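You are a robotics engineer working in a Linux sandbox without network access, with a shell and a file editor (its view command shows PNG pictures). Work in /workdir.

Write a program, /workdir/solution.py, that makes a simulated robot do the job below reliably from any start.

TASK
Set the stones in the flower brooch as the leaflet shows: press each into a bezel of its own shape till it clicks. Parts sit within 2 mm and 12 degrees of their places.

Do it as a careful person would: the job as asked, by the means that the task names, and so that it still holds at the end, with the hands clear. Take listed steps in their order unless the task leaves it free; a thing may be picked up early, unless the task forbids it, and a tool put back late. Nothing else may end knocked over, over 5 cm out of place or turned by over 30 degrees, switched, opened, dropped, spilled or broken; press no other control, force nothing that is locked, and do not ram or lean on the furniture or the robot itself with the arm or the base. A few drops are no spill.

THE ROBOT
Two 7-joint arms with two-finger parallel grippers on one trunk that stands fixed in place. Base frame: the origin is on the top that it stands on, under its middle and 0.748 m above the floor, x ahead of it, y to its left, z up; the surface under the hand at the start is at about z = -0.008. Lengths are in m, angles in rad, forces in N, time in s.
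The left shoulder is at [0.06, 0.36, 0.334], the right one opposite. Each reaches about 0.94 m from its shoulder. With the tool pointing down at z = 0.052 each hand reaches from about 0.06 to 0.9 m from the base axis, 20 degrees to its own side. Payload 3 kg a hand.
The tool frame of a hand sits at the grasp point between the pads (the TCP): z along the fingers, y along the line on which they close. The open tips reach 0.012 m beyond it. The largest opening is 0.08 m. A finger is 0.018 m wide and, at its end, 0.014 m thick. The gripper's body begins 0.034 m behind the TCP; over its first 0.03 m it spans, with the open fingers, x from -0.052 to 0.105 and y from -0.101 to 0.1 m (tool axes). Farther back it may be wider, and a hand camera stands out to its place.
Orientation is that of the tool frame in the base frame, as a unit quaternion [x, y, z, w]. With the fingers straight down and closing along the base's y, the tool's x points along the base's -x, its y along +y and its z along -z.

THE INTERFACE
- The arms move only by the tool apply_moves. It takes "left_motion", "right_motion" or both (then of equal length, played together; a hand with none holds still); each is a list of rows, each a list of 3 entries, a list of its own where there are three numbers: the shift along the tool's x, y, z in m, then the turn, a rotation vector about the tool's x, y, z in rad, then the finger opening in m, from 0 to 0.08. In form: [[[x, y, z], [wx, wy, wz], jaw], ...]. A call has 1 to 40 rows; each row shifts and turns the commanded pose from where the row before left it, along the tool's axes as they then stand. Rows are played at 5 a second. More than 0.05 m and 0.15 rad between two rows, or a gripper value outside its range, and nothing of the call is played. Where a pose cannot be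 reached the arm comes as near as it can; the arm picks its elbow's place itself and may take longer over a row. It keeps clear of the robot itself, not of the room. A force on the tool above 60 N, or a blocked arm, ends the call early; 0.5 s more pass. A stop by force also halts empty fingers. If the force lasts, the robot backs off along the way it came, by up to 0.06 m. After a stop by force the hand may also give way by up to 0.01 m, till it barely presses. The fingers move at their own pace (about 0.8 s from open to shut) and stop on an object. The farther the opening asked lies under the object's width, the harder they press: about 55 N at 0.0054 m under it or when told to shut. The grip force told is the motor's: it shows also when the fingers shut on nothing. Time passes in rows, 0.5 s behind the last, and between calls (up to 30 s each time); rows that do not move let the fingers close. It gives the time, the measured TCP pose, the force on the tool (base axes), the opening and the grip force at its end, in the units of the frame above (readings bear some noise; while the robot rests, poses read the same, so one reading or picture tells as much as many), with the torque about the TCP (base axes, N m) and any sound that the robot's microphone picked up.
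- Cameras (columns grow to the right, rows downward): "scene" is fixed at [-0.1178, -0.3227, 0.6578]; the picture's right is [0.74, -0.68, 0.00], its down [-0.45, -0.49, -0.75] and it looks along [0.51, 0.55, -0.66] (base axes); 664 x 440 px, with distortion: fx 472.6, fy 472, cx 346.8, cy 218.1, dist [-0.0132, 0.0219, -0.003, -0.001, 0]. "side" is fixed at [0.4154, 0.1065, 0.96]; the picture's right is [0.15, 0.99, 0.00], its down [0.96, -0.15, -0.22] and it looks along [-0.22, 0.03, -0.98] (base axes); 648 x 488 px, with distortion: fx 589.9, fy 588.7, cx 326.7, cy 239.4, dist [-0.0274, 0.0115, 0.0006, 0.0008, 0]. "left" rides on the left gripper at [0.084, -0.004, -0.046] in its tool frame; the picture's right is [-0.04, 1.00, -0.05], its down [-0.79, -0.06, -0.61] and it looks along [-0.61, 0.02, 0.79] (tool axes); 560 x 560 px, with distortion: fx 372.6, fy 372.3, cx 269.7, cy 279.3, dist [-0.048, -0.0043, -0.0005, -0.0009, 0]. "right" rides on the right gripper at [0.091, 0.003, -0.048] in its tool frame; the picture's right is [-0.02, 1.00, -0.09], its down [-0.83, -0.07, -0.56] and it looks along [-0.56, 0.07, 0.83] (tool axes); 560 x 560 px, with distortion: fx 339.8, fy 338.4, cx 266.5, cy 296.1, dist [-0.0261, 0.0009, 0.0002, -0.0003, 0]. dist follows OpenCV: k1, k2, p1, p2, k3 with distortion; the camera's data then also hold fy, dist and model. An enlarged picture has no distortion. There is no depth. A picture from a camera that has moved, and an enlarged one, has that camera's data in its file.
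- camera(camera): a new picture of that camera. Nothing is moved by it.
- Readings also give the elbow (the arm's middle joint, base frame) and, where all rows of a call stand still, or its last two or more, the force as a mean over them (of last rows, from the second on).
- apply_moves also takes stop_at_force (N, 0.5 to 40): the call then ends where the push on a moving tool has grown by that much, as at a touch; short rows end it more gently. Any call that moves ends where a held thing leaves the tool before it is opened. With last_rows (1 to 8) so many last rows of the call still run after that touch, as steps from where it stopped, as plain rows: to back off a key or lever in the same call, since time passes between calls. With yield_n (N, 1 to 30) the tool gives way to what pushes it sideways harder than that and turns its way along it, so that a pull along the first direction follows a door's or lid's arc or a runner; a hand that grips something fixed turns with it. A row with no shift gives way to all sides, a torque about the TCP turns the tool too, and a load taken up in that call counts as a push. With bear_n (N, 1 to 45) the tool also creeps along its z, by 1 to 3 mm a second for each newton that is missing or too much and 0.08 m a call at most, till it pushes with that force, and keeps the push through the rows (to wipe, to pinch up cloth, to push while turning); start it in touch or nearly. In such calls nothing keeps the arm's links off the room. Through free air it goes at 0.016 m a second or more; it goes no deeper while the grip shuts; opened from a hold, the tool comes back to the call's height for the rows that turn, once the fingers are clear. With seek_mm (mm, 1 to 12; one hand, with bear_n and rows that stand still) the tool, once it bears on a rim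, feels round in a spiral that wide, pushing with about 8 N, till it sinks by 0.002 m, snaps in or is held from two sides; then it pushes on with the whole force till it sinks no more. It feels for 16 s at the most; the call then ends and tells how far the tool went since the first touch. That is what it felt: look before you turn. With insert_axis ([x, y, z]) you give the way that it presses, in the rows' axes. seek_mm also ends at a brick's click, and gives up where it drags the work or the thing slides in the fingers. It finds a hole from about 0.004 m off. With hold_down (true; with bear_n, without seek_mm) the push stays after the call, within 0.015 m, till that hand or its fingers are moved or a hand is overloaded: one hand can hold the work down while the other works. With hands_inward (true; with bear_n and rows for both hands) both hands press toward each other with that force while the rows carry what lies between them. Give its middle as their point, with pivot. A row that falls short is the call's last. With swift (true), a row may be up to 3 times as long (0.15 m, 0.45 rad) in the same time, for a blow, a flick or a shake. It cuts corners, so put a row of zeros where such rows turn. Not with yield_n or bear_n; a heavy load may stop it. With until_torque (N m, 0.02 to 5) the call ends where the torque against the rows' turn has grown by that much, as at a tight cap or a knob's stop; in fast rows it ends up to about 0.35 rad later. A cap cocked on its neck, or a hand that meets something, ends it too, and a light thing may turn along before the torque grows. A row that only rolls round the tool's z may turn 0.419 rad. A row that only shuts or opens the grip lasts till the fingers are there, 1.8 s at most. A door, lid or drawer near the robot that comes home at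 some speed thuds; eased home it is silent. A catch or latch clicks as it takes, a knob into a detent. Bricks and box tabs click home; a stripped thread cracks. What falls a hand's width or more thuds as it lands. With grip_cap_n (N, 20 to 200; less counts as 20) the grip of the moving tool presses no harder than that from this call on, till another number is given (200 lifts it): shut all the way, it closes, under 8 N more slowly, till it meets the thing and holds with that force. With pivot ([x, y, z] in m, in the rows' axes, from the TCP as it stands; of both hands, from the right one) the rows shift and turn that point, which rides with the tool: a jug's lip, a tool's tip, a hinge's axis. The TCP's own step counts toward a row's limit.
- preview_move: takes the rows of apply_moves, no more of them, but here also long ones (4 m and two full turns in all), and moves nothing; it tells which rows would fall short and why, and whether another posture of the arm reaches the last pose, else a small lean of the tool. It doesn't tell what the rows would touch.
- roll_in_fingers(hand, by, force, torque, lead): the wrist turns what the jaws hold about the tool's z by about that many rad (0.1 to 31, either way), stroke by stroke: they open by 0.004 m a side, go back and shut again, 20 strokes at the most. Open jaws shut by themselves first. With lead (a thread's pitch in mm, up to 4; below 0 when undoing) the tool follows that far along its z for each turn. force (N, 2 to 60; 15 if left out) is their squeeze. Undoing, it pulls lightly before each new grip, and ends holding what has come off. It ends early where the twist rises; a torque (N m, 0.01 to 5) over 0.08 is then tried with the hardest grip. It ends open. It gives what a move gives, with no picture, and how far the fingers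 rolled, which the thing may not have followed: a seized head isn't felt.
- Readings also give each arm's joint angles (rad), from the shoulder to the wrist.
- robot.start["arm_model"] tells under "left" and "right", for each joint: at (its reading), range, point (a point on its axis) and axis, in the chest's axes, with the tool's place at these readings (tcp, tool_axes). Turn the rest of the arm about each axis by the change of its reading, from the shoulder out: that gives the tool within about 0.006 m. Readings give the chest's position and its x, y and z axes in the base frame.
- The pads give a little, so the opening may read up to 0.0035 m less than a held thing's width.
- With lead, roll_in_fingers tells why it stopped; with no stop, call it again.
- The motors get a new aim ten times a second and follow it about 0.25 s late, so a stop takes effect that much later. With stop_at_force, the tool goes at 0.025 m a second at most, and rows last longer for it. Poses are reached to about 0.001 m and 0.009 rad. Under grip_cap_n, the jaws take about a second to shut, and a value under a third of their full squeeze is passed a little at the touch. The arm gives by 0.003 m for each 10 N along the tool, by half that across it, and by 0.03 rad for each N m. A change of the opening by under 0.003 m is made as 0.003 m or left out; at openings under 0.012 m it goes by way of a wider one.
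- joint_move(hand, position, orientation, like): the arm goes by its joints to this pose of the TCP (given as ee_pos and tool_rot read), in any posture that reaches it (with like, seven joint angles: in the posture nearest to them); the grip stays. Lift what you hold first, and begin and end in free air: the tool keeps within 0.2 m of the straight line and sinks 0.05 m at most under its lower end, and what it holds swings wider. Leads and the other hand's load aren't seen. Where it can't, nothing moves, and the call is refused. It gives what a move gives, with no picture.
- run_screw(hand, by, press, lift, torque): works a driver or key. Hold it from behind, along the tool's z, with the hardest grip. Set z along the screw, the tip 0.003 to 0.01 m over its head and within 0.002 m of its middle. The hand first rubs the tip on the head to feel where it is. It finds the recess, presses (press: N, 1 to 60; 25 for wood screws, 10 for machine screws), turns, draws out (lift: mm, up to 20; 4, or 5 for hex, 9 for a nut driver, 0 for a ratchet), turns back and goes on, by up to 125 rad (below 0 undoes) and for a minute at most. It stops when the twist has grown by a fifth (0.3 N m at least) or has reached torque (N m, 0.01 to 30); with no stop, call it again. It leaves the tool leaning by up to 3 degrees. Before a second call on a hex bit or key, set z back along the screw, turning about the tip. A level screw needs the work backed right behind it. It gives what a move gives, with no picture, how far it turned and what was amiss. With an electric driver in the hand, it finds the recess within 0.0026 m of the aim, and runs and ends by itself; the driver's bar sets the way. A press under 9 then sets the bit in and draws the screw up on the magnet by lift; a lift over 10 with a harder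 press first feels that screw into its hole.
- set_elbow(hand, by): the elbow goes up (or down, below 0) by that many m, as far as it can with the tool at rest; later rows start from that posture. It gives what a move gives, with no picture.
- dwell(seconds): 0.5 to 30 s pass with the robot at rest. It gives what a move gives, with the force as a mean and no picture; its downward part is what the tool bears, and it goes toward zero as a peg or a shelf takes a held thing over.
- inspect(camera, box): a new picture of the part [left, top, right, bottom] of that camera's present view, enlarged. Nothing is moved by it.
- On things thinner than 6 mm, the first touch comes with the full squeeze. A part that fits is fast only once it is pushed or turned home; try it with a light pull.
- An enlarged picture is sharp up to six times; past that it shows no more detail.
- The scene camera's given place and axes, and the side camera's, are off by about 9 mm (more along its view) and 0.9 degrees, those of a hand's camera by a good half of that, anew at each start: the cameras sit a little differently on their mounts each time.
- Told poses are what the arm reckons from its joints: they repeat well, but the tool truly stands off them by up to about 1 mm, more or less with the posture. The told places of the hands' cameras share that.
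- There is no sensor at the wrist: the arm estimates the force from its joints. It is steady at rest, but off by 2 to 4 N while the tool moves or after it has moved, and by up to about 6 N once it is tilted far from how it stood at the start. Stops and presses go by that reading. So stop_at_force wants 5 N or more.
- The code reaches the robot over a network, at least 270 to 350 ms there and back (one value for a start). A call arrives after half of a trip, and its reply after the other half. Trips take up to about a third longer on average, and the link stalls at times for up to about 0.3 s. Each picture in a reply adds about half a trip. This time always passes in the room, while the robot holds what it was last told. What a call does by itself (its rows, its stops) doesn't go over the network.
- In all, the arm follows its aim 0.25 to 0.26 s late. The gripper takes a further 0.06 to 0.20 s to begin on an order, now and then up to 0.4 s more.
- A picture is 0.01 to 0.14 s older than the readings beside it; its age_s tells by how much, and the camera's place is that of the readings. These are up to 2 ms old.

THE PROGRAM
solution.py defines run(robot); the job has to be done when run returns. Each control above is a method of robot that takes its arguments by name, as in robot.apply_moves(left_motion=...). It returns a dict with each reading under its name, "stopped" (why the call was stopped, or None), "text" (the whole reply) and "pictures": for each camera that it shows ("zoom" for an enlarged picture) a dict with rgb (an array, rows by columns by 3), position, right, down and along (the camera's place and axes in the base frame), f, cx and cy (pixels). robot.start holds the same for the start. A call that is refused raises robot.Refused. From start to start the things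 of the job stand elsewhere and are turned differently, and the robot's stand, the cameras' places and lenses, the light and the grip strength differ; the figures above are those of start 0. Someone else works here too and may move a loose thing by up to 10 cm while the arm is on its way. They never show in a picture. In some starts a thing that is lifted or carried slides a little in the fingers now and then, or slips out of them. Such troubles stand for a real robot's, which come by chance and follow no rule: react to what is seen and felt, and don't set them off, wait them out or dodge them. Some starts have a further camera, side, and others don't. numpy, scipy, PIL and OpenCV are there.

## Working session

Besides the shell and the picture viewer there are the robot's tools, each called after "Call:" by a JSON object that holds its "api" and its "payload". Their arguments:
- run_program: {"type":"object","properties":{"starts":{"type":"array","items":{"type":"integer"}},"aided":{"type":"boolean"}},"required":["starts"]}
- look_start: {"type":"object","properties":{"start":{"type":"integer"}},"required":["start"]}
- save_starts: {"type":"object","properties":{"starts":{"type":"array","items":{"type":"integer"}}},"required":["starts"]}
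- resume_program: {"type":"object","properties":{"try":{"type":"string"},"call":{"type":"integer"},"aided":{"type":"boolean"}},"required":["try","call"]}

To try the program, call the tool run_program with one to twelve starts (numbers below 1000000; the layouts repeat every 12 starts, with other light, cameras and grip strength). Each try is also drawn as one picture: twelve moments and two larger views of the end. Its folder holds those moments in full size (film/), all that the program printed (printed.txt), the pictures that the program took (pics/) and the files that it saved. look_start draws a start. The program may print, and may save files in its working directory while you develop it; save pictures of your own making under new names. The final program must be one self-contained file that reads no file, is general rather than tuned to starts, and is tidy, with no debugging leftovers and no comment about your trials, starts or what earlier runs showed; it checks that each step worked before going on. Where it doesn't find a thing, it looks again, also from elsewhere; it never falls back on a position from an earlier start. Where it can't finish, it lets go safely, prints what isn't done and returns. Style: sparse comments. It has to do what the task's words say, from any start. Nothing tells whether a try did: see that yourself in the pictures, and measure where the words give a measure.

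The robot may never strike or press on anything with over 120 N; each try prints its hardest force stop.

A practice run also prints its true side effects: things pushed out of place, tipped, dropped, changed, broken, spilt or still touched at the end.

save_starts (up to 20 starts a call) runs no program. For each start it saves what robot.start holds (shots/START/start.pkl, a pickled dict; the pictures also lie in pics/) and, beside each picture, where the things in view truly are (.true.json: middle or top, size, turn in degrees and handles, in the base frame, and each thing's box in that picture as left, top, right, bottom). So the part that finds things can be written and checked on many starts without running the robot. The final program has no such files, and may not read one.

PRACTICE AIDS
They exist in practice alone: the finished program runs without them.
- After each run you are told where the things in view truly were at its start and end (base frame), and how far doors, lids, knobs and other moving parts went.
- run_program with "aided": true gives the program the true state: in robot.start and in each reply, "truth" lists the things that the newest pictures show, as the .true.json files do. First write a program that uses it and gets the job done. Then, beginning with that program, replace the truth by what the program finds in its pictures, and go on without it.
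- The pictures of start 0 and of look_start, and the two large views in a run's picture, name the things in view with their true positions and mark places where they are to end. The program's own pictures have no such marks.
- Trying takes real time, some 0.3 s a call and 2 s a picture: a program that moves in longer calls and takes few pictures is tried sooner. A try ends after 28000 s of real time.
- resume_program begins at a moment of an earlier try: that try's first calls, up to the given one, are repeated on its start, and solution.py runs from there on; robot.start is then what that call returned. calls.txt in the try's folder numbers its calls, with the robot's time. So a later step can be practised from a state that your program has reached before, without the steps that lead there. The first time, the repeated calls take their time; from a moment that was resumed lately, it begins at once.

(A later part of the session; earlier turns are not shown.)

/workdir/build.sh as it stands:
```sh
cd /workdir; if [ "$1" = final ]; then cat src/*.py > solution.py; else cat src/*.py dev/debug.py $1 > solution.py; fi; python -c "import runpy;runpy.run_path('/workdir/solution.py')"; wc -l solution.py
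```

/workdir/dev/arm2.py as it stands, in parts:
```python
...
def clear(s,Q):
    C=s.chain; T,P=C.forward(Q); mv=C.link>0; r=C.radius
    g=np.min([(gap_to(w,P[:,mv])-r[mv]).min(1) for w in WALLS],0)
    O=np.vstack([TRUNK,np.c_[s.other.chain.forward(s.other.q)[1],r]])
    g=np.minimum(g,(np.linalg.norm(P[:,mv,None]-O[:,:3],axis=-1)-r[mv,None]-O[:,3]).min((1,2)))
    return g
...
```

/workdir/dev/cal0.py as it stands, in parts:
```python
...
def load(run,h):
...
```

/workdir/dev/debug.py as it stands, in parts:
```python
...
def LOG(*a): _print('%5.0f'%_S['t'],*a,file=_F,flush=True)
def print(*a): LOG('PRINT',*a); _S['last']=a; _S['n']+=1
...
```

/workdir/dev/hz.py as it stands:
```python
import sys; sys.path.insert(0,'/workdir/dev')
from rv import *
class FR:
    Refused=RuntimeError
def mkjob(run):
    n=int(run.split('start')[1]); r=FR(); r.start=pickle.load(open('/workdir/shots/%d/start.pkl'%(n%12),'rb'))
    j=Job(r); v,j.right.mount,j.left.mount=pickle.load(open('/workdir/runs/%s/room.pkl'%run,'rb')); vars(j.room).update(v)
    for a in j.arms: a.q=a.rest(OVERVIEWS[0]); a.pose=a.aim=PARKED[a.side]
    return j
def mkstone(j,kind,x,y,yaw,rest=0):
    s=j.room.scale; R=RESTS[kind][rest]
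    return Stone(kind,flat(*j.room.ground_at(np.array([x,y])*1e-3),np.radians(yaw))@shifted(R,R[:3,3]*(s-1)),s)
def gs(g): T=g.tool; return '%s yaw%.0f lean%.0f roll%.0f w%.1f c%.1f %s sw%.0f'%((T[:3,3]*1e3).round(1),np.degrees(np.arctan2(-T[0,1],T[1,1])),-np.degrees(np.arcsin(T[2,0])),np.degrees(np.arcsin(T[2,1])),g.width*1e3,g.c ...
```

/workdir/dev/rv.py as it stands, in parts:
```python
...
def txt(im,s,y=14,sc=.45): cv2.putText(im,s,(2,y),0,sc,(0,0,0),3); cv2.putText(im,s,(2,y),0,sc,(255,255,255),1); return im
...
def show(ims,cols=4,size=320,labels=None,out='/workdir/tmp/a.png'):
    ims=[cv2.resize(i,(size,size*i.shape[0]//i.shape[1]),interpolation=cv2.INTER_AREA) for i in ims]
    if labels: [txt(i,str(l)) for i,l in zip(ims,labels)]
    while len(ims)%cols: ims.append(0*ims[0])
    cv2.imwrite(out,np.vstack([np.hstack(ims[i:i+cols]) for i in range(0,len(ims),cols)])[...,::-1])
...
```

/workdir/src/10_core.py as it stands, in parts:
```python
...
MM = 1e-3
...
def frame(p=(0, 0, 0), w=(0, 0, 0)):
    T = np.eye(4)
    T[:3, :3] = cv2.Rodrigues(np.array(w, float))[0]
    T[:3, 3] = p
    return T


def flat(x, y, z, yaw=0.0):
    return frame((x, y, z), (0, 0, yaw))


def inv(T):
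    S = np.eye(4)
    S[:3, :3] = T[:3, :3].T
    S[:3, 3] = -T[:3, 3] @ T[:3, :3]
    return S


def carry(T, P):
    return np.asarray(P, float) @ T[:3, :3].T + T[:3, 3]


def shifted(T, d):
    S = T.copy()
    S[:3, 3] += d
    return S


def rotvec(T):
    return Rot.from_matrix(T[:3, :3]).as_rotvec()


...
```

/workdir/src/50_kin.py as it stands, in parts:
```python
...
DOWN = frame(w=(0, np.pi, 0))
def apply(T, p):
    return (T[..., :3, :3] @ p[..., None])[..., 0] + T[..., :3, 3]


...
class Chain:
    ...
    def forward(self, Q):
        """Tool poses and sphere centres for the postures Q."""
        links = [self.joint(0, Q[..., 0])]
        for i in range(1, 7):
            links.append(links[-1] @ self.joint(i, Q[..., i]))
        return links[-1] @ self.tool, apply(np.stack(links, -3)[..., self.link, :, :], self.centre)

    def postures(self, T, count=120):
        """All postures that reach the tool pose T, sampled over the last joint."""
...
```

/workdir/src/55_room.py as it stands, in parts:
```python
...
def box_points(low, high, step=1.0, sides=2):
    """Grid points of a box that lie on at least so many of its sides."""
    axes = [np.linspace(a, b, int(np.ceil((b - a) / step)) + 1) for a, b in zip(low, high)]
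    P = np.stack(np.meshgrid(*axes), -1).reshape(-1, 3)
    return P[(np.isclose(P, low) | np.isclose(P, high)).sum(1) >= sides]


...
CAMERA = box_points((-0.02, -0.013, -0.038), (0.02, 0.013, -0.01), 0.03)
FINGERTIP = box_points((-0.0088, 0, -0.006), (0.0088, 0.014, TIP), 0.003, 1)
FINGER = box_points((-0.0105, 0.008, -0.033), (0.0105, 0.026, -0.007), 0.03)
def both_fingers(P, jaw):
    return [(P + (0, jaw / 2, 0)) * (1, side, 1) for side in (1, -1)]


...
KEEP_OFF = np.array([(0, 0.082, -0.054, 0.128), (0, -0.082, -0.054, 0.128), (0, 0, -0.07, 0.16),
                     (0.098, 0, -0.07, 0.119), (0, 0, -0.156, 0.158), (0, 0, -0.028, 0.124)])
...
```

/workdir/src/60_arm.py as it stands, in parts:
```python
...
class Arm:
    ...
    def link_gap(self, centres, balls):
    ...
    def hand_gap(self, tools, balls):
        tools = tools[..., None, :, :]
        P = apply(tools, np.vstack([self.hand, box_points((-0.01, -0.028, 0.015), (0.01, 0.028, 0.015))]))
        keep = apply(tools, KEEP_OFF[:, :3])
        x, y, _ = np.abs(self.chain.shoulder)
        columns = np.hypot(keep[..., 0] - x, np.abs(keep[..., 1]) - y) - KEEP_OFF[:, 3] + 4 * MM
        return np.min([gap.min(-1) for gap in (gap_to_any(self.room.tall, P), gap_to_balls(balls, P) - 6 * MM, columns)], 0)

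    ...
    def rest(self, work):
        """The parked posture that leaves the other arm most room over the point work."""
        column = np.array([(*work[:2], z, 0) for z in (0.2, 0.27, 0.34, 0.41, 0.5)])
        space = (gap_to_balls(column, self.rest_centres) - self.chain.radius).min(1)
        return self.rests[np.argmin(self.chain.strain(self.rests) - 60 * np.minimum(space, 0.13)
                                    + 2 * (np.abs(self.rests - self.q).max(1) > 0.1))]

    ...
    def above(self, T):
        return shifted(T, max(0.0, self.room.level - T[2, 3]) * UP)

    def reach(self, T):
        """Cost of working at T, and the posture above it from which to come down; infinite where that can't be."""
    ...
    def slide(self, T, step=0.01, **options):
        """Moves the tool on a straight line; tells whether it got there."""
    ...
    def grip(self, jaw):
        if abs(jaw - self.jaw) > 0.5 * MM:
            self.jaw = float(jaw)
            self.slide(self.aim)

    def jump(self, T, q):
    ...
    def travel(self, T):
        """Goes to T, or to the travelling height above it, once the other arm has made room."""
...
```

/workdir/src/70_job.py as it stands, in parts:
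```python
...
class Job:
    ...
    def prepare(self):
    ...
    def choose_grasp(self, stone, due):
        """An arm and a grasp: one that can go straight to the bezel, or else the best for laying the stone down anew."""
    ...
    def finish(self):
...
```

```bash
cd /workdir && cat > tmp/t1.py <<'EOF'
exec(open('/workdir/dev/hz.py').read())
j=mkjob('038_start61013'); room=j.room
st=mkstone(j,'leaf',131,256,-10)
def colgaps(T):
    keep=carry(T,KEEP_OFF[:,:3]); return ((np.hypot(keep[:,0]-.06,np.abs(keep[:,1])-.36)-KEEP_OFF[:,3])*1e3).round()
for tries in (1,3,10):
    st.tries=tries
    t=time.time(); a,g=j.choose_grasp(st,True)
    print(tries,a and a.side,g and gs(g),time.time()-t)
    if g:
        c,q=a.reach(g.tool); print(c,q,colgaps(g.tool))
        balls=a.other.balls(a.other.rest(g.tool[:3,3])); print(a.link_gap(a.chain.forward(q[None])[1],balls),a.hand_gap(g.tool,balls),a.hand_gap(a.above(g.tool),balls), a.other.rest(g.tool[:3,3]))
D=pickle.load(open('/workdir/runs/018_start2/pv.pkl','rb'))
rows=[]
for d in D:
    if not d['c'][1]: continue
    m=re.search(r'\(row (\d+): ([^;]*); short by ([\d.]+) m',d['text'])
    if not m or int(m[1])<3 or 'body' not in m[2]: continue
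    T=shifted(d['T'],-d['u']*(.005*(int(m[1])-1)-float(m[3])))
    g=colgaps(T); rows.append((np.degrees(np.arctan2(d['u'][1],d['u'][0])),d['dyaw'],d['lean'],T[2,3]*1e3,np.hypot(T[0,3]-.06,T[1,3]-.36)*1e3,g.min(),g.argmin()))
rows=np.array(rows); print(len(rows), np.percentile(rows[:,5],[0,5,25,50,75,95,100]))
print(rows[np.argsort(rows[:,4])][:40].round())
EOF
python tmp/t1.py
```

```text
1 right [136.  255.1  16. ] yaw-10 lean-53 roll0 w11.8 c0.6 False sw0 0.779594898223877
2.3528677466899226 [0.65 0.89 0.67 1.81 0.51 0.87 0.96] [ 8. 91. 14.  8. 78. 22.]
[0.07] 0.012025910347175503 0.012305204655621124 [ 0.43 -0.61 -1.05  2.06 -0.52  1.44  0.42]
3 right [136.  255.1  16. ] yaw-10 lean-53 roll0 w11.8 c0.6 False sw0 0.6875319480895996
2.3528677466899226 [0.65 0.89 0.67 1.81 0.51 0.87 0.96] [ 8. 91. 14.  8. 78. 22.]
[0.07] 0.012025910347175503 0.012305204655621124 [ 0.43 -0.61 -1.05  2.06 -0.52  1.44  0.42]
10 right [136.  255.1  16. ] yaw-10 lean-53 roll0 w11.8 c0.6 False sw0 0.521451473236084
2.3528677466899226 [0.65 0.89 0.67 1.81 0.51 0.87 0.96] [ 8. 91. 14.  8. 78. 22.]
[0.07] 0.012025910347175503 0.012305204655621124 [ 0.43 -0.61 -1.05  2.06 -0.52  1.44  0.42]
135 [-33.   -7.6  -1.5   0.    2.    4.   71. ]
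[[ -45. -171.  -39.   70.  123.  -28.    3.]
 [ -50.  168.  -45.   70.  124.  -14.    3.]
 [ -73.  174.  -53.   10.  124.    1.    3.]
 [ -35. -166.  -45.  150.  125.  -13.    3.]
 [ -36. -179.  -52.   10.  126.    1.    3.]
 [ -11.  -28.   27.  150.  126.   -5.    2.]
 [ -43. -151.  -30.  150.  128.  -32.    3.]
 [ -61.  158.  -51.   10.  129.    3.    3.]
 [ -57.  150.  -50.   70.  129.    1.    3.]
 [ -37.    4.   29.   10.  129.    3.    2.]
 [ -45. -150.  -26.  150.  130.  -33.    3.]
 [ -63.  -42.   32.  150.  131.   -2.    0.]
 [ -47.  135.  -26.  150.  131.  -20.    3.]
 [ -57.   27.   30.   40.  131.    3.    2.]
 [ -18.  131.  -40.  150.  132.   -5.    1.]
 [ -60.  129.  -46.   10.  137.   -0.    1.]
 [ -66. -173.  -46.   10.  137.    0.    3.]
 [ -70. -136.  -43.   10.  137.    2.    3.]
 [ -57.  145.  -45.   10.  138.    3.    3.]
 [ -46.   14.   23.   10.  138.    5.    2.]
 [ -51.   38.   21.   10.  141.    2.    2.]
 [ -14. -174.  -42.   10.  142.   -3.    3.]
 [ -36.  154.  -42.   10.  143.    2.    3.]
 [ -63.    2.   15.   10.  144.    2.    2.]
 [ -42.   19.   18.   10.  144.    5.    2.]
 [ -60.   38.   16.   70.  144.   -0.    2.]
 [ -26.   29.   17.   40.  144.    2.    2.]
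 [ -49.  -29.   18.   40.  144.    3.    2.]
 [ -17.  -41.   19.   70.  144.   -1.    0.]
 [ -28.  -33.   12.   10.  147.   -1.    2.]
 [  -9.  125.  -46.   10.  149.    3.    1.]
 [ -47.  -13.   13.   10.  149.    4.    2.]
 [ -59. -137.  -31.   10.  149.    0.    3.]
 [ -55.  163.  -40.   40.  150.    2.    3.]
 [ -64. -156.  -39.   10.  150.    2.    3.]
 [ -53.  121.  -48.   40.  151.   -0.    1.]
 [ -67. -163.  -38.   10.  151.   -0.    3.]
 [ -50.  171.  -38.   40.  152.    0.    3.]
 [ -17.  -46.   22.   10.  152.   -0.    0.]
 [ -38.  128.  -34.   10.  152.    2.    1.]]
```

```bash
cd /workdir && cat > dev/pv2.py <<'EOF'

def _run(robot):
    job=Job(robot); job.prepare(); room=job.room; D=[]; rng=np.random.default_rng(2); arm=job.right; c=(.06,.36)
    def limit(T,u,jaw):
        X=inv(arm.aim)@T
        rows=[[X[:3,3].tolist(),rotvec(X).tolist(),jaw]]+[[(-.004*u@T[:3,:3]).tolist(),[0,0,0],jaw]]*30
        o=robot.preview_move(right_motion=rows)
        m=re.search(r'\(row (\d+): ([^;]*); short by ([\d.]+) m',o['text'])
        return o['text'],(shifted(T,-u*(.004*(int(m[1])-1)-float(m[3]))) if m and int(m[1])>2 and 'body' in m[2] else None)
    def sample(az):
        a=np.radians(az+rng.uniform(-40,40)); u=np.array([np.cos(a),np.sin(a),0]); z=rng.choice([.012,.012,.03,.065])
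        dyaw,lean=(rng.uniform(-60,60),rng.uniform(15,36)) if rng.random()<.5 else (180+rng.uniform(-65,65),rng.uniform(-60,-38))
        return flat(*(np.r_[c,z]+.2*u),a+np.radians(180+dyaw))@DOWN@frame(w=(0,-np.radians(lean),0))@frame(w=(rng.uniform(-.45,.45)*(rng.random()<.6),0,0)),u,dyaw,lean
    az=-50; u0=np.array([np.cos(np.radians(az)),np.sin(np.radians(az)),0]); H=flat(*(np.r_[c,.1]+.24*u0),np.radians(az+180))@DOWN
    arm.travel(H)
    for jaw in (0,.02,.05,.08):
        arm.grip(jaw)
        for k in range(110):
            T,u,dyaw,lean=sample(az)
            try: text,L=limit(T,u,jaw)
            except robot.Refused as e: LOG(e); continue
            D.append(dict(u=u,T=T,L=L,dyaw=dyaw,lean=lean,text=text,jaw=jaw,told=arm.told))
    for jaw in (.02,.05):
        arm.grip(jaw); n=0
        while n<6:
            T,u,dyaw,lean=sample(az); T[2,3]=.075
            text,L=limit(T,u,jaw)
            if L is None: continue
            try: arm.travel(shifted(L,.04*u))
            except Setback: continue
            n+=1; res=[]
            for d in (20,12,8,5,3,1,-1,-4):
                X=shifted(L,d*MM*u); Q=arm.chain.postures(X,400)
                try: arm.jump(X,Q[np.abs(Q-arm.q).max(1).argmin()]); res.append(d)
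                except Setback as e: res.append(str(e)[:40]); break
            LOG('JM',jaw,round(dyaw),round(lean),res); arm.shunned.clear()
            arm.slide(shifted(arm.aim,.04*u)); arm.travel(H)
    _pk.dump(D,open('pv.pkl','wb')); job.finish()
EOF
sh build.sh dev/pv2.py
```

```text
1867 solution.py
```

Call:
{"api": "run_program", "payload": {"starts": [2], "aided": true}}

```text
start 2: the program ran to its end; ended at 383 s after 623 calls; force stops 0; side effects: none; picture: runs/039_start2/film.png
truly, at the start (base frame, m): blue petal stone middle [0.23, 0.081, 0.012], turned 5.0 degrees; blue petal stone middle [0.365, 0.25, 0.012], turned -140.0 degrees; blue petal stone middle [0.396, 0.046, 0.012], turned 40.0 degrees; blue petal stone middle [0.173, 0.034, 0.0], turned 23.0 degrees; blue petal stone middle [0.403, 0.24, 0.012], turned 159.0 degrees; green leaf stone middle [0.078, 0.103, 0.0], turned -107.0 degrees; green leaf stone middle [0.37, 0.164, 0.012], turned -169.0 degrees; pink bud stone middle [0.065, 0.209, 0.0], turned 35.0 degrees; pink bud stone middle [0.163, 0.188, 0.0], turned -154.0 degrees; brooch pearl middle [0.33, 0.387, 0.001], turned 2.0 degrees; leaflet middle [0.632, 0.162, 0.125], turned -85.0 degrees; leaflet middle [0.656, -0.285, 0.125], turned -78.0 degrees; pink tiara crystal middle [0.393, -0.138, 0.011], turned -38.0 degrees; green tiara crystal middle [0.403, -0.184, 0.011], turned -58.0 degrees; round tiara pearl middle [0.361, -0.194, 0.012], turned -78.0 degrees; round tiara pearl middle [0.31, -0.16, 0.012], turned -78.0 degrees
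truly, at the end (base frame, m): blue petal stone middle [0.23, 0.081, 0.012], turned 5.0 degrees; blue petal stone middle [0.365, 0.25, 0.012], turned -140.0 degrees; blue petal stone middle [0.396, 0.046, 0.012], turned 40.0 degrees; blue petal stone middle [0.173, 0.034, 0.0], turned 23.0 degrees; blue petal stone middle [0.403, 0.24, 0.012], turned 159.0 degrees; green leaf stone middle [0.078, 0.103, 0.0], turned -107.0 degrees; green leaf stone middle [0.37, 0.164, 0.012], turned -169.0 degrees; pink bud stone middle [0.065, 0.209, 0.0], turned 35.0 degrees; pink bud stone middle [0.163, 0.188, 0.0], turned -154.0 degrees; brooch pearl middle [0.33, 0.387, 0.001], turned 2.0 degrees; leaflet middle [0.656, -0.285, 0.125], turned -78.0 degrees; purple cloth middle [0.433, 0.727, 0.018], its own corners [[0.423, 0.737, -0.005], [0.403, 0.629, 0.007], [0.395, 0.681, 0.051], [0.497, 0.846, -0.005]], 26% lying open; green tiara crystal middle [0.403, -0.184, 0.011], turned -58.0 degrees; round tiara pearl middle [0.361, -0.194, 0.012], turned -78.0 degrees; pink tiara crystal middle [0.393, -0.138, 0.011], turned -38.0 degrees; blue project board middle [0.367, -0.312, 0.004], turned -78.0 degrees
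('not set: pearl, petal, petal, petal, petal, petal, leaf, leaf, bud, bud',) prints 1 views 14 cpu 6
```

```bash
cd /workdir && grep -E "JM|!" runs/039_start2/log.txt | cut -c1-200; cat > tmp/t2.py <<'EOF'
exec(open('/workdir/dev/hz.py').read())
D=pickle.load(open('/workdir/runs/039_start2/pv.pkl','rb'))
def colgaps(T):
    keep=carry(T,KEEP_OFF[:,:3]); return ((np.hypot(keep[:,0]-.06,np.abs(keep[:,1])-.36)-KEEP_OFF[:,3])*1e3)
def dist(T,P):
    P=carry(T,P); return np.hypot(P[:,0]-.06,P[:,1]-.36).min()*1e3
rows=[]
for d in D:
    T=d['L']
    if T is None: continue
    g=colgaps(T); rows.append((d['jaw']*1e3,np.degrees(np.arctan2(d['u'][1],d['u'][0])),d['dyaw'],d['lean'],np.degrees(np.arcsin(T[2,1])),T[2,3]*1e3,np.hypot(T[0,3]-.06,T[1,3]-.36)*1e3,g.min(),g.argmin(),dist(T,np.vstack(both_fingers(FINGERTIP,d['jaw']))),dist(T,np.vstack(both_fingers(FINGER,d['jaw'])))))
rows=np.array(rows)
for jaw in (0,20,50,80):
    r=rows[rows[:,0]==jaw]; print(jaw,len(r),np.percentile(r[:,7],[0,5,25,50,75,95,100]),'tip',np.percentile(r[:,9],[0,5,25,50]),'finger',np.percentile(r[:,10],[0,5,25,50]))
    print(r[np.argsort(r[:,9])][:14].round())
from collections import Counter
print(Counter(re.sub(r'[\d.]+','#',d['text'].split('(')[-1])[:60] for d in D if d['L'] is None))
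EOF
python tmp/t2.py
```

```text
  208 JM 0.02 239 -45 [20, 12, 8, 5, 3, 1, -1, 'a move was refused: it found no way ther']
  221 JM 0.02 -19 17 [20, 12, 8, 5, 3, 1, 'a move was refused: it found no way ther']
  234 JM 0.02 221 -54 [20, 12, 8, 5, 3, 1, 'a move was refused: it found no way ther']
  250 JM 0.02 37 20 [20, 12, 8, 5, 3, 1, -1, 'a move was refused: it found no way ther']
  265 JM 0.02 22 23 [20, 12, 8, 5, 3, 1, 'a move was refused: it found no way ther']
  281 JM 0.02 152 -49 [20, 12, 8, 5, 3, 1, 'a move was refused: it found no way ther']
  302 JM 0.05 187 -53 [20, 12, 8, 5, 3, 1, 'a move was refused: it found no way ther']
  318 JM 0.05 -11 16 [20, 12, 8, 5, 3, 1, 'a move was refused: it found no way ther']
  335 JM 0.05 217 -50 [20, 12, 8, 5, 3, 1, 'a move was refused: it found no way ther']
  351 JM 0.05 49 16 [20, 12, 8, 5, 3, 1, 'a move was refused: it found no way ther']
  364 JM 0.05 26 23 [20, 12, 8, 5, 3, 1, 'a move was refused: it found no way ther']
  376 JM 0.05 -10 23 [20, 12, 8, 5, 3, 1, 'a move was refused: it found no way ther']
0 94 [-22.39  -7.5   -0.51   1.52   3.03   5.84   9.34] tip [ 91.64 103.02 108.71 118.53] finger [102.41 107.28 116.21 121.58]
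[[  0. -38. 220. -57.   8.  12. 111.   6.   3.  92. 102.]
 [  0. -89. 239. -56.  10.  12. 118.   2.   0.  98. 103.]
 [  0. -69. 127. -47.  -8.  12. 123.   0.   1. 103. 106.]
 [  0. -19. 139. -55.   0.  30. 123.   6.   3. 103. 107.]
 [  0. -12. 192. -52.  -0.  65. 120.  -4.   3. 103. 116.]
 [  0. -74. -38.  28.  18.  65. 122.   1.   2. 103. 108.]
 [  0. -68. -28.  30.  19.  12. 120.   2.   2. 103. 111.]
 [  0. -15. 215. -41.   0.  65. 123. -18.   3. 103. 107.]
 [  0. -64. 155. -44.   0.  65. 123. -16.   3. 104. 112.]
 [  0. -45. 153. -56.  -3.  65. 123.   9.   3. 104. 116.]
 [  0. -41. 160. -45.  -8.  65. 121. -10.   3. 104. 116.]
 [  0. -37. 225. -57.  -2.  12. 125.   1.   0. 105. 107.]
 [  0. -30. 152. -49. -13.  30. 122.   5.   3. 105. 118.]
 [  0. -81. 213. -55.   0.  65. 125.   8.   3. 105. 113.]]
20 99 [-29.03 -11.42  -0.5    1.91   3.28   5.72  14.42] tip [ 99.22 102.55 106.14 117.96] finger [104.01 108.09 114.19 120.26]
[[ 20. -14. 199. -56.   2.  30. 118.   3.   3.  99. 114.]
 [ 20. -19. -35.  36.   0.  12. 125.   0.   2. 100. 104.]
 [ 20. -22.  31.  35.   0.  12. 125.   1.   2. 102. 107.]
 [ 20. -13. 217. -45.  17.  12. 122.   7.   3. 102. 114.]
 [ 20. -11. 185. -43.  -9.  65. 120. -25.   3. 102. 114.]
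 [ 20. -71.  46.  29. -20.  30. 127.   5.   1. 103. 108.]
 [ 20. -21. 218. -50.  13.  65. 124.  13.   3. 103. 115.]
 [ 20. -55.  36.  26. -17.  12. 125.   2.   2. 103. 108.]
 [ 20. -73. 164. -41.   0.  65. 122. -23.   3. 103. 114.]
 [ 20. -24. 204. -58.   4.  65. 123.  14.   3. 103. 117.]
 [ 20. -66. 171. -56.   0.  12. 120.   3.   3. 104. 118.]
 [ 20. -45. 219. -51.  -0.  30. 130.   5.   3. 104. 110.]
 [ 20. -71. 164. -49.   0.  65. 123.  -8.   3. 104. 117.]
 [ 20. -11. 150. -49.  -7.  12. 125.   3.   3. 104. 116.]]
50 92 [-16.55  -3.27   0.98   2.81   4.11  11.23  17.52] tip [ 88.22  96.27 104.49 111.06] finger [ 99.57 105.59 110.65 117.98]
[[ 50. -21. 230. -49.  15.  12. 118.  11.   2.  88. 100.]
 [ 50. -67. 141. -51. -12.  12. 116.   6.   3.  92. 105.]
 [ 50. -39. 158. -59.   4.  12. 120.   6.   3.  93. 106.]
 [ 50. -63. 218. -48.  13.  12. 120.   5.   3.  96. 109.]
 [ 50. -27.  33.  35. -15.  12. 119.   3.   2.  96. 106.]
 [ 50. -37. 204. -56.   0.  12. 121.   6.   3.  96. 111.]
 [ 50. -48. 145. -52.   0.  12. 128.   5.   3.  97. 107.]
 [ 50. -63. 199. -59.   8.  12. 111.   6.   3.  97. 113.]
 [ 50. -69. 136. -48.  -1.  12. 133.   5.   3.  97. 103.]
 [ 50. -16. -44.  29.   9.  12. 130.   0.   0.  97. 101.]
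 [ 50. -38.  33.  36.   0.  12. 127.   3.   2.  97. 104.]
 [ 50. -62. 161. -56.   2.  30. 122.   4.   3.  98. 113.]
 [ 50. -45. 170. -58.   0.  12. 116.   4.   3.  99. 115.]
 [ 50. -46. 211. -58.   0.  30. 130.  18.   3. 101. 113.]]
80 90 [-24.48  -4.02   0.89   2.37   4.06  15.3   25.38] tip [ 88.04  94.36 104.23 107.3 ] finger [ 94.16 100.29 108.78 115.59]
[[ 80. -11. 140. -50.  -4.  12. 124.   3.   3.  88. 100.]
 [ 80. -90. 217. -53. -12.  12. 139.   1.   3.  90.  94.]
 [ 80. -25. 124. -51. -13.  12. 131.  18.   1.  92. 103.]
 [ 80. -28.  38.  32.   0.  12. 130.   1.   2.  93.  99.]
 [ 80. -84. 241. -49.   9.  12. 141.   6.   0.  93.  99.]
 [ 80. -36. 141. -48.   8.  30. 142.   3.   3.  96. 102.]
 [ 80. -25.  45.  33.   0.  30. 141.   2.   1.  97. 101.]
 [ 80. -21.  27.  35.   0.  12. 125.   2.   2.  97. 107.]
 [ 80. -15. -40.  35.   0.  30. 138.   9.   0.  98. 104.]
 [ 80. -34. -35.  27.   8.  12. 129.   1.   2.  98. 105.]
 [ 80. -14.  38.  31. -16.  30. 129.  10.   2. 100. 109.]
 [ 80. -29. 145. -45.   0.  30. 137.   3.   3. 100. 110.]
 [ 80. -33. -49.  33.   0.  30. 147.   1.   0. 100. 102.]
 [ 80. -18.  51.  29.   0.  12. 148.  -4.   1. 100. 100.]]
Counter({"row #: the arm would meet the robot's body; short by # m and": 30, 'row #: the arm would meet the other arm; short by # m and # ': 15, '# is at the shoulder); short by # m and # rad; no clear post': 14, 'row #: the arm is stretched; short by # m and # rad; no clea': 6})
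```

```bash
cd /workdir && cat > tmp/t3.py <<'EOF'
exec(open('/workdir/dev/hz.py').read())
from scipy.optimize import least_squares
D=[d for d in pickle.load(open('/workdir/runs/039_start2/pv.pkl','rb')) if d['L'] is not None]
print(D[0]['told'])
for d in pickle.load(open('/workdir/runs/018_start2/pv.pkl','rb')):
    m=re.search(r'\(row (\d+): ([^;]*); short by ([\d.]+) m',d['text'])
    if not d['c'][1] or not m or int(m[1])<3 or 'body' not in m[2]: continue
    d['L']=shifted(d['T'],-d['u']*(.005*(int(m[1])-1)-float(m[3]))); d['jaw']=.02; D.append(d)
Ts=np.array([d['L'] for d in D]); J=np.array([d['jaw'] for d in D]); pickle.dump((Ts,J),open('/workdir/tmp/lim.pkl','wb'))
told=D[0]['told']
parts={'palm':lambda j:box_points((-0.022,-0.103,-0.11),(0.022,0.103,-0.033),0.01),'bump':lambda j:box_points((-0.052,-0.025,-0.085),(-0.03,0.025,-0.0465),0.01),
 'cam':lambda j:carry(told,CAMERA),'tip':lambda j:np.vstack(both_fingers(FINGERTIP,j)),'finger':lambda j:np.vstack(both_fingers(FINGER,j))}
import matplotlib
EOF
python tmp/t3.py 2>&1 | tail -8
cat > tmp/t4.py <<'EOF'
exec(open('/workdir/dev/hz.py').read())
Ts,J=pickle.load(open('/workdir/tmp/lim.pkl','rb'))
# scatter of (radial distance, height) for each hand point at the limit
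pts={'palm end':lambda j:[(0,.082,-.054),(0,-.082,-.054)],'mid':lambda j:[(0,0,-.07)],'cam':lambda j:[(.098,0,-.07)],'tip':lambda j:[(0,s*(j/2+.007),0.003) for s in(1,-1)],'finger':lambda j:[(0,s*(j/2+.014),-.02) for s in(1,-1)],'wrist':lambda j:[(0,0,-.156)]}
ims=[]
for k,f in pts.items():
    im=np.full((600,400,3),255,np.uint8)
    for r in range(80,190,10): cv2.line(im,((r-80)*4,0),((r-80)*4,600),(220,220,220)); cv2.putText(im,str(r),((r-80)*4,595),0,.35,(0,0,0))
    for z in range(0,300,20): cv2.line(im,(0,580-z*2),(400,580-z*2),(220,220,220)); cv2.putText(im,str(z),(0,580-z*2),0,.35,(0,0,0))
    for T,j in zip(Ts,J):
        for p in carry(T,f(j)):
            az=np.degrees(np.arctan2(p[1]-.36,p[0]-.06))
            cv2.circle(im,(int((np.hypot(p[0]-.06,p[1]-.36)*1e3-80)*4),int(580-p[2]*2e3)),2,(255,0,0) if az>-30 else (0,160,0) if az>-65 else (0,0,255),-1)
    ims.append(txt(im,k))
show(ims,3,400)
EOF
python tmp/t4.py
```

```text
[[-0.08 -0.81 -0.58  0.09]
 [ 1.   -0.05 -0.06  0.  ]
 [ 0.02 -0.58  0.81 -0.04]
 [ 0.    0.    0.    1.  ]]
Traceback (most recent call last):
  File "/workdir/tmp/t3.py", line 13, in <module>
    import matplotlib
ModuleNotFoundError: No module named 'matplotlib'
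```

View /workdir/tmp/a.png

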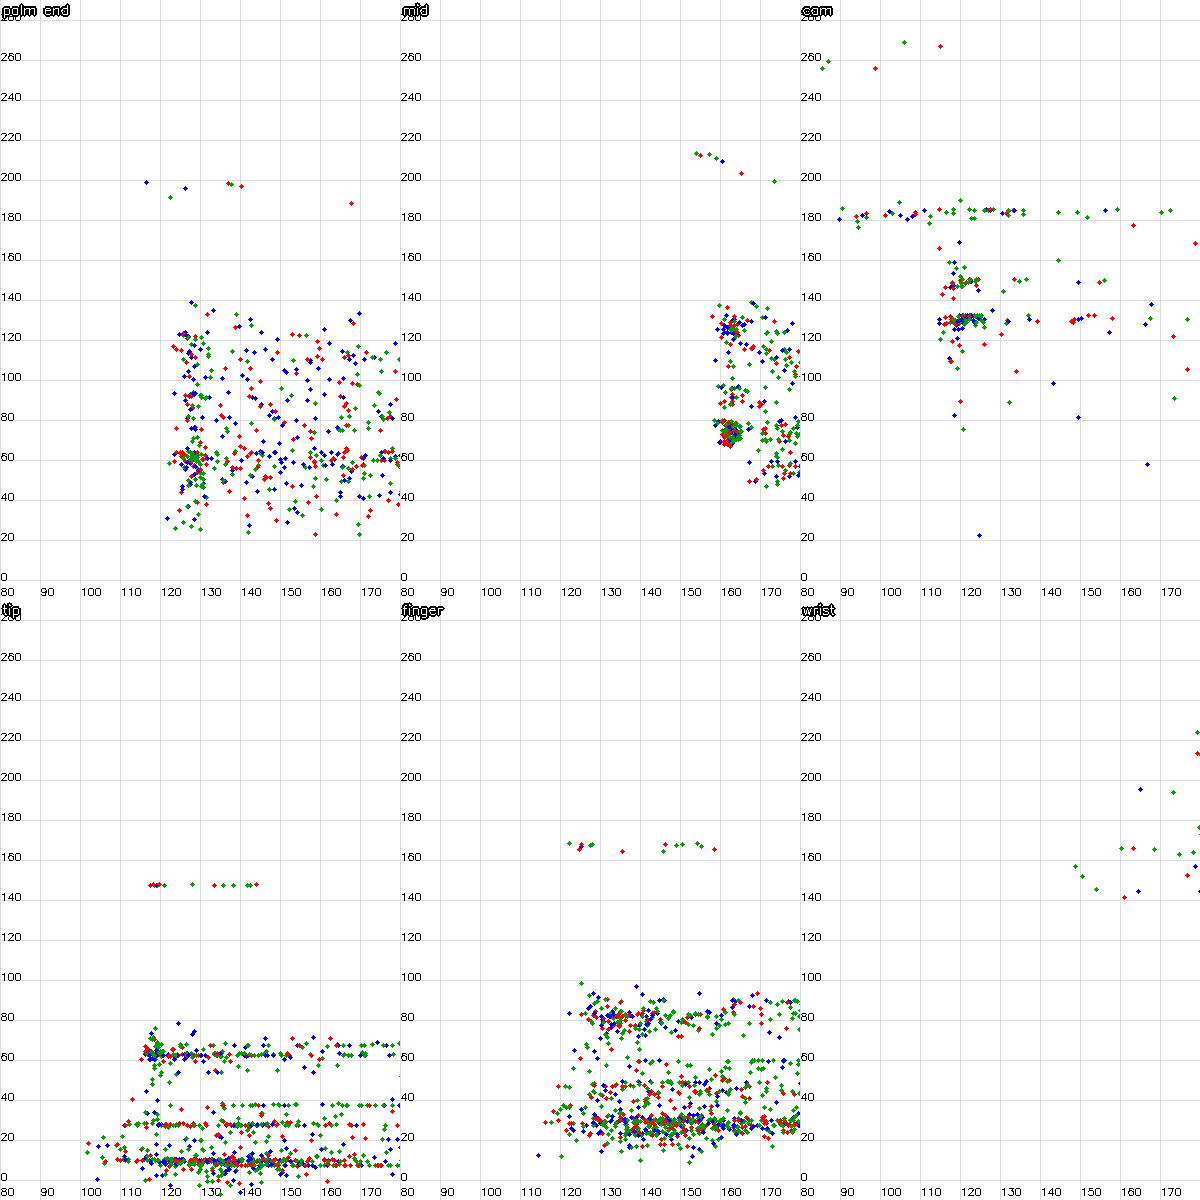

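```bash
cd /workdir && cat > tmp/t5.py <<'EOF'
exec(open('/workdir/dev/hz.py').read())
from scipy.optimize import least_squares
Ts,J=pickle.load(open('/workdir/tmp/lim.pkl','rb'))
names='z0 z1 py pz pr mx mz mr cx cz cr ty tz tr wz wr x0 y0'.split()
x0=np.array([60,130,82,-54,128,0,-70,160,98,-70,119,7,3,117,-156,158,60,360.])
def gaps(x):
    z0,z1,py,pz,pr,mx,mz,mr,cx,cz,cr,ty,tz,tr,wz,wr,X,Y=x
    n=len(J); P=np.zeros((n,7,3))
    P[:,0]=(0,py,pz);P[:,1]=(0,-py,pz);P[:,2]=(mx,0,mz);P[:,3]=(cx,0,cz);P[:,4]=(0,0,tz);P[:,5]=(0,0,tz);P[:,4,1]=J*500+ty;P[:,5,1]=-J*500-ty;P[:,6]=(0,0,wz)
    W=apply(Ts[:,None],P*1e-3)*1e3
    return np.sqrt((W[...,0]-X)**2+(W[...,1]-Y)**2+(W[...,2]-np.clip(W[...,2],z0,z1))**2)-np.array([pr,pr,mr,cr,tr,tr,wr])
r=least_squares(lambda x:np.r_[gaps(x).min(1),(x-x0)*.03],x0,loss='soft_l1')
print(dict(zip(names,r.x.round(1)))); g=gaps(r.x); print(np.percentile(g.min(1),[0,1,5,25,50,75,95,99,100]))
for k in range(7):
    m=g.argmin(1)==k; print(k,m.sum(),np.percentile(g.min(1)[m],[0,10,50,90,100]) if m.any() else '')
for i in np.argsort(-g.min(1))[:12]:
    T=Ts[i]; print(J[i],(T[:3,3]*1e3).round(),'lean',-np.degrees(np.arcsin(T[2,0])).round(),'roll',np.degrees(np.arcsin(T[2,1])).round(),g[i].round())
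EOF
python tmp/t5.py
```

```text
{'z0': np.float64(56.9), 'z1': np.float64(119.1), 'py': np.float64(82.9), 'pz': np.float64(-49.8), 'pr': np.float64(118.8), 'mx': np.float64(-11.7), 'mz': np.float64(-65.0), 'mr': np.float64(142.7), 'cx': np.float64(89.6), 'cz': np.float64(-69.4), 'cr': np.float64(117.4), 'ty': np.float64(9.8), 'tz': np.float64(5.8), 'tr': np.float64(108.2), 'wz': np.float64(-169.0), 'wr': np.float64(146.1), 'x0': np.float64(65.4), 'y0': np.float64(353.3)}
[-13.04  -8.11  -3.03  -0.96   0.01   0.97   3.13   7.36  70.22]
0 74 [-3.84 -1.52 -0.34  2.17  7.53]
1 73 [-5.36 -1.39  0.25  1.72 70.22]
2 164 [-3.62 -1.66  0.02  1.5   5.7 ]
3 115 [-13.04  -3.64  -0.04   2.59   4.88]
4 41 [-6.67 -1.66  0.33  3.61  5.39]
5 38 [-6.86 -2.35 -0.19  1.96  3.02]
6 5 [-2.15 -1.6  -0.53  9.88 10.48]
0.02 [147. 141.  70.] lean -48.0 roll 0.0 [199.  70. 117. 115. 135. 101. 170.]
0.02 [132. 136.  10.] lean -49.0 roll 0.0 [162.  23.  54. 114. 142. 113.  31.]
0.02 [207. 229.  10.] lean -10.0 roll 0.0 [130.  17.  30. 132. 102.  76.  32.]
0.02 [190. 177.  10.] lean -31.0 roll 0.0 [136.  41.  39. 135. 128. 107.  10.]
0.02 [238. 242.  10.] lean -33.0 roll 0.0 [ 18. 136.  33. 118.  94. 120.   9.]
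0.08 [ 91. 198.  65.] lean 16.0 roll -10.0 [  8. 105.  12. 123.  18.  87.  62.]
0.0 [ 94. 208.  65.] lean 21.0 roll -15.0 [  8.  93.   6. 119.  33.  46.  60.]
0.0 [ 69. 221.  65.] lean 26.0 roll 0.0 [ 20.  82.   6. 118.  17.  27.  77.]
0.02 [152. 268. 150.] lean -26.0 roll 0.0 [ 31.  87.  35.  39.   5.  25. 117.]
0.02 [162. 288. 150.] lean -45.0 roll 0.0 [ 54.  77.  41.  59.   5.  14. 133.]
0.02 [147. 238.  40.] lean -40.0 roll 0.0 [ 90.  53.  48.   5.  38.  27. 106.]
0.02 [167. 169.  70.] lean 32.0 roll 0.0 [  5. 168.  62.  90.  85. 122.  78.]
```

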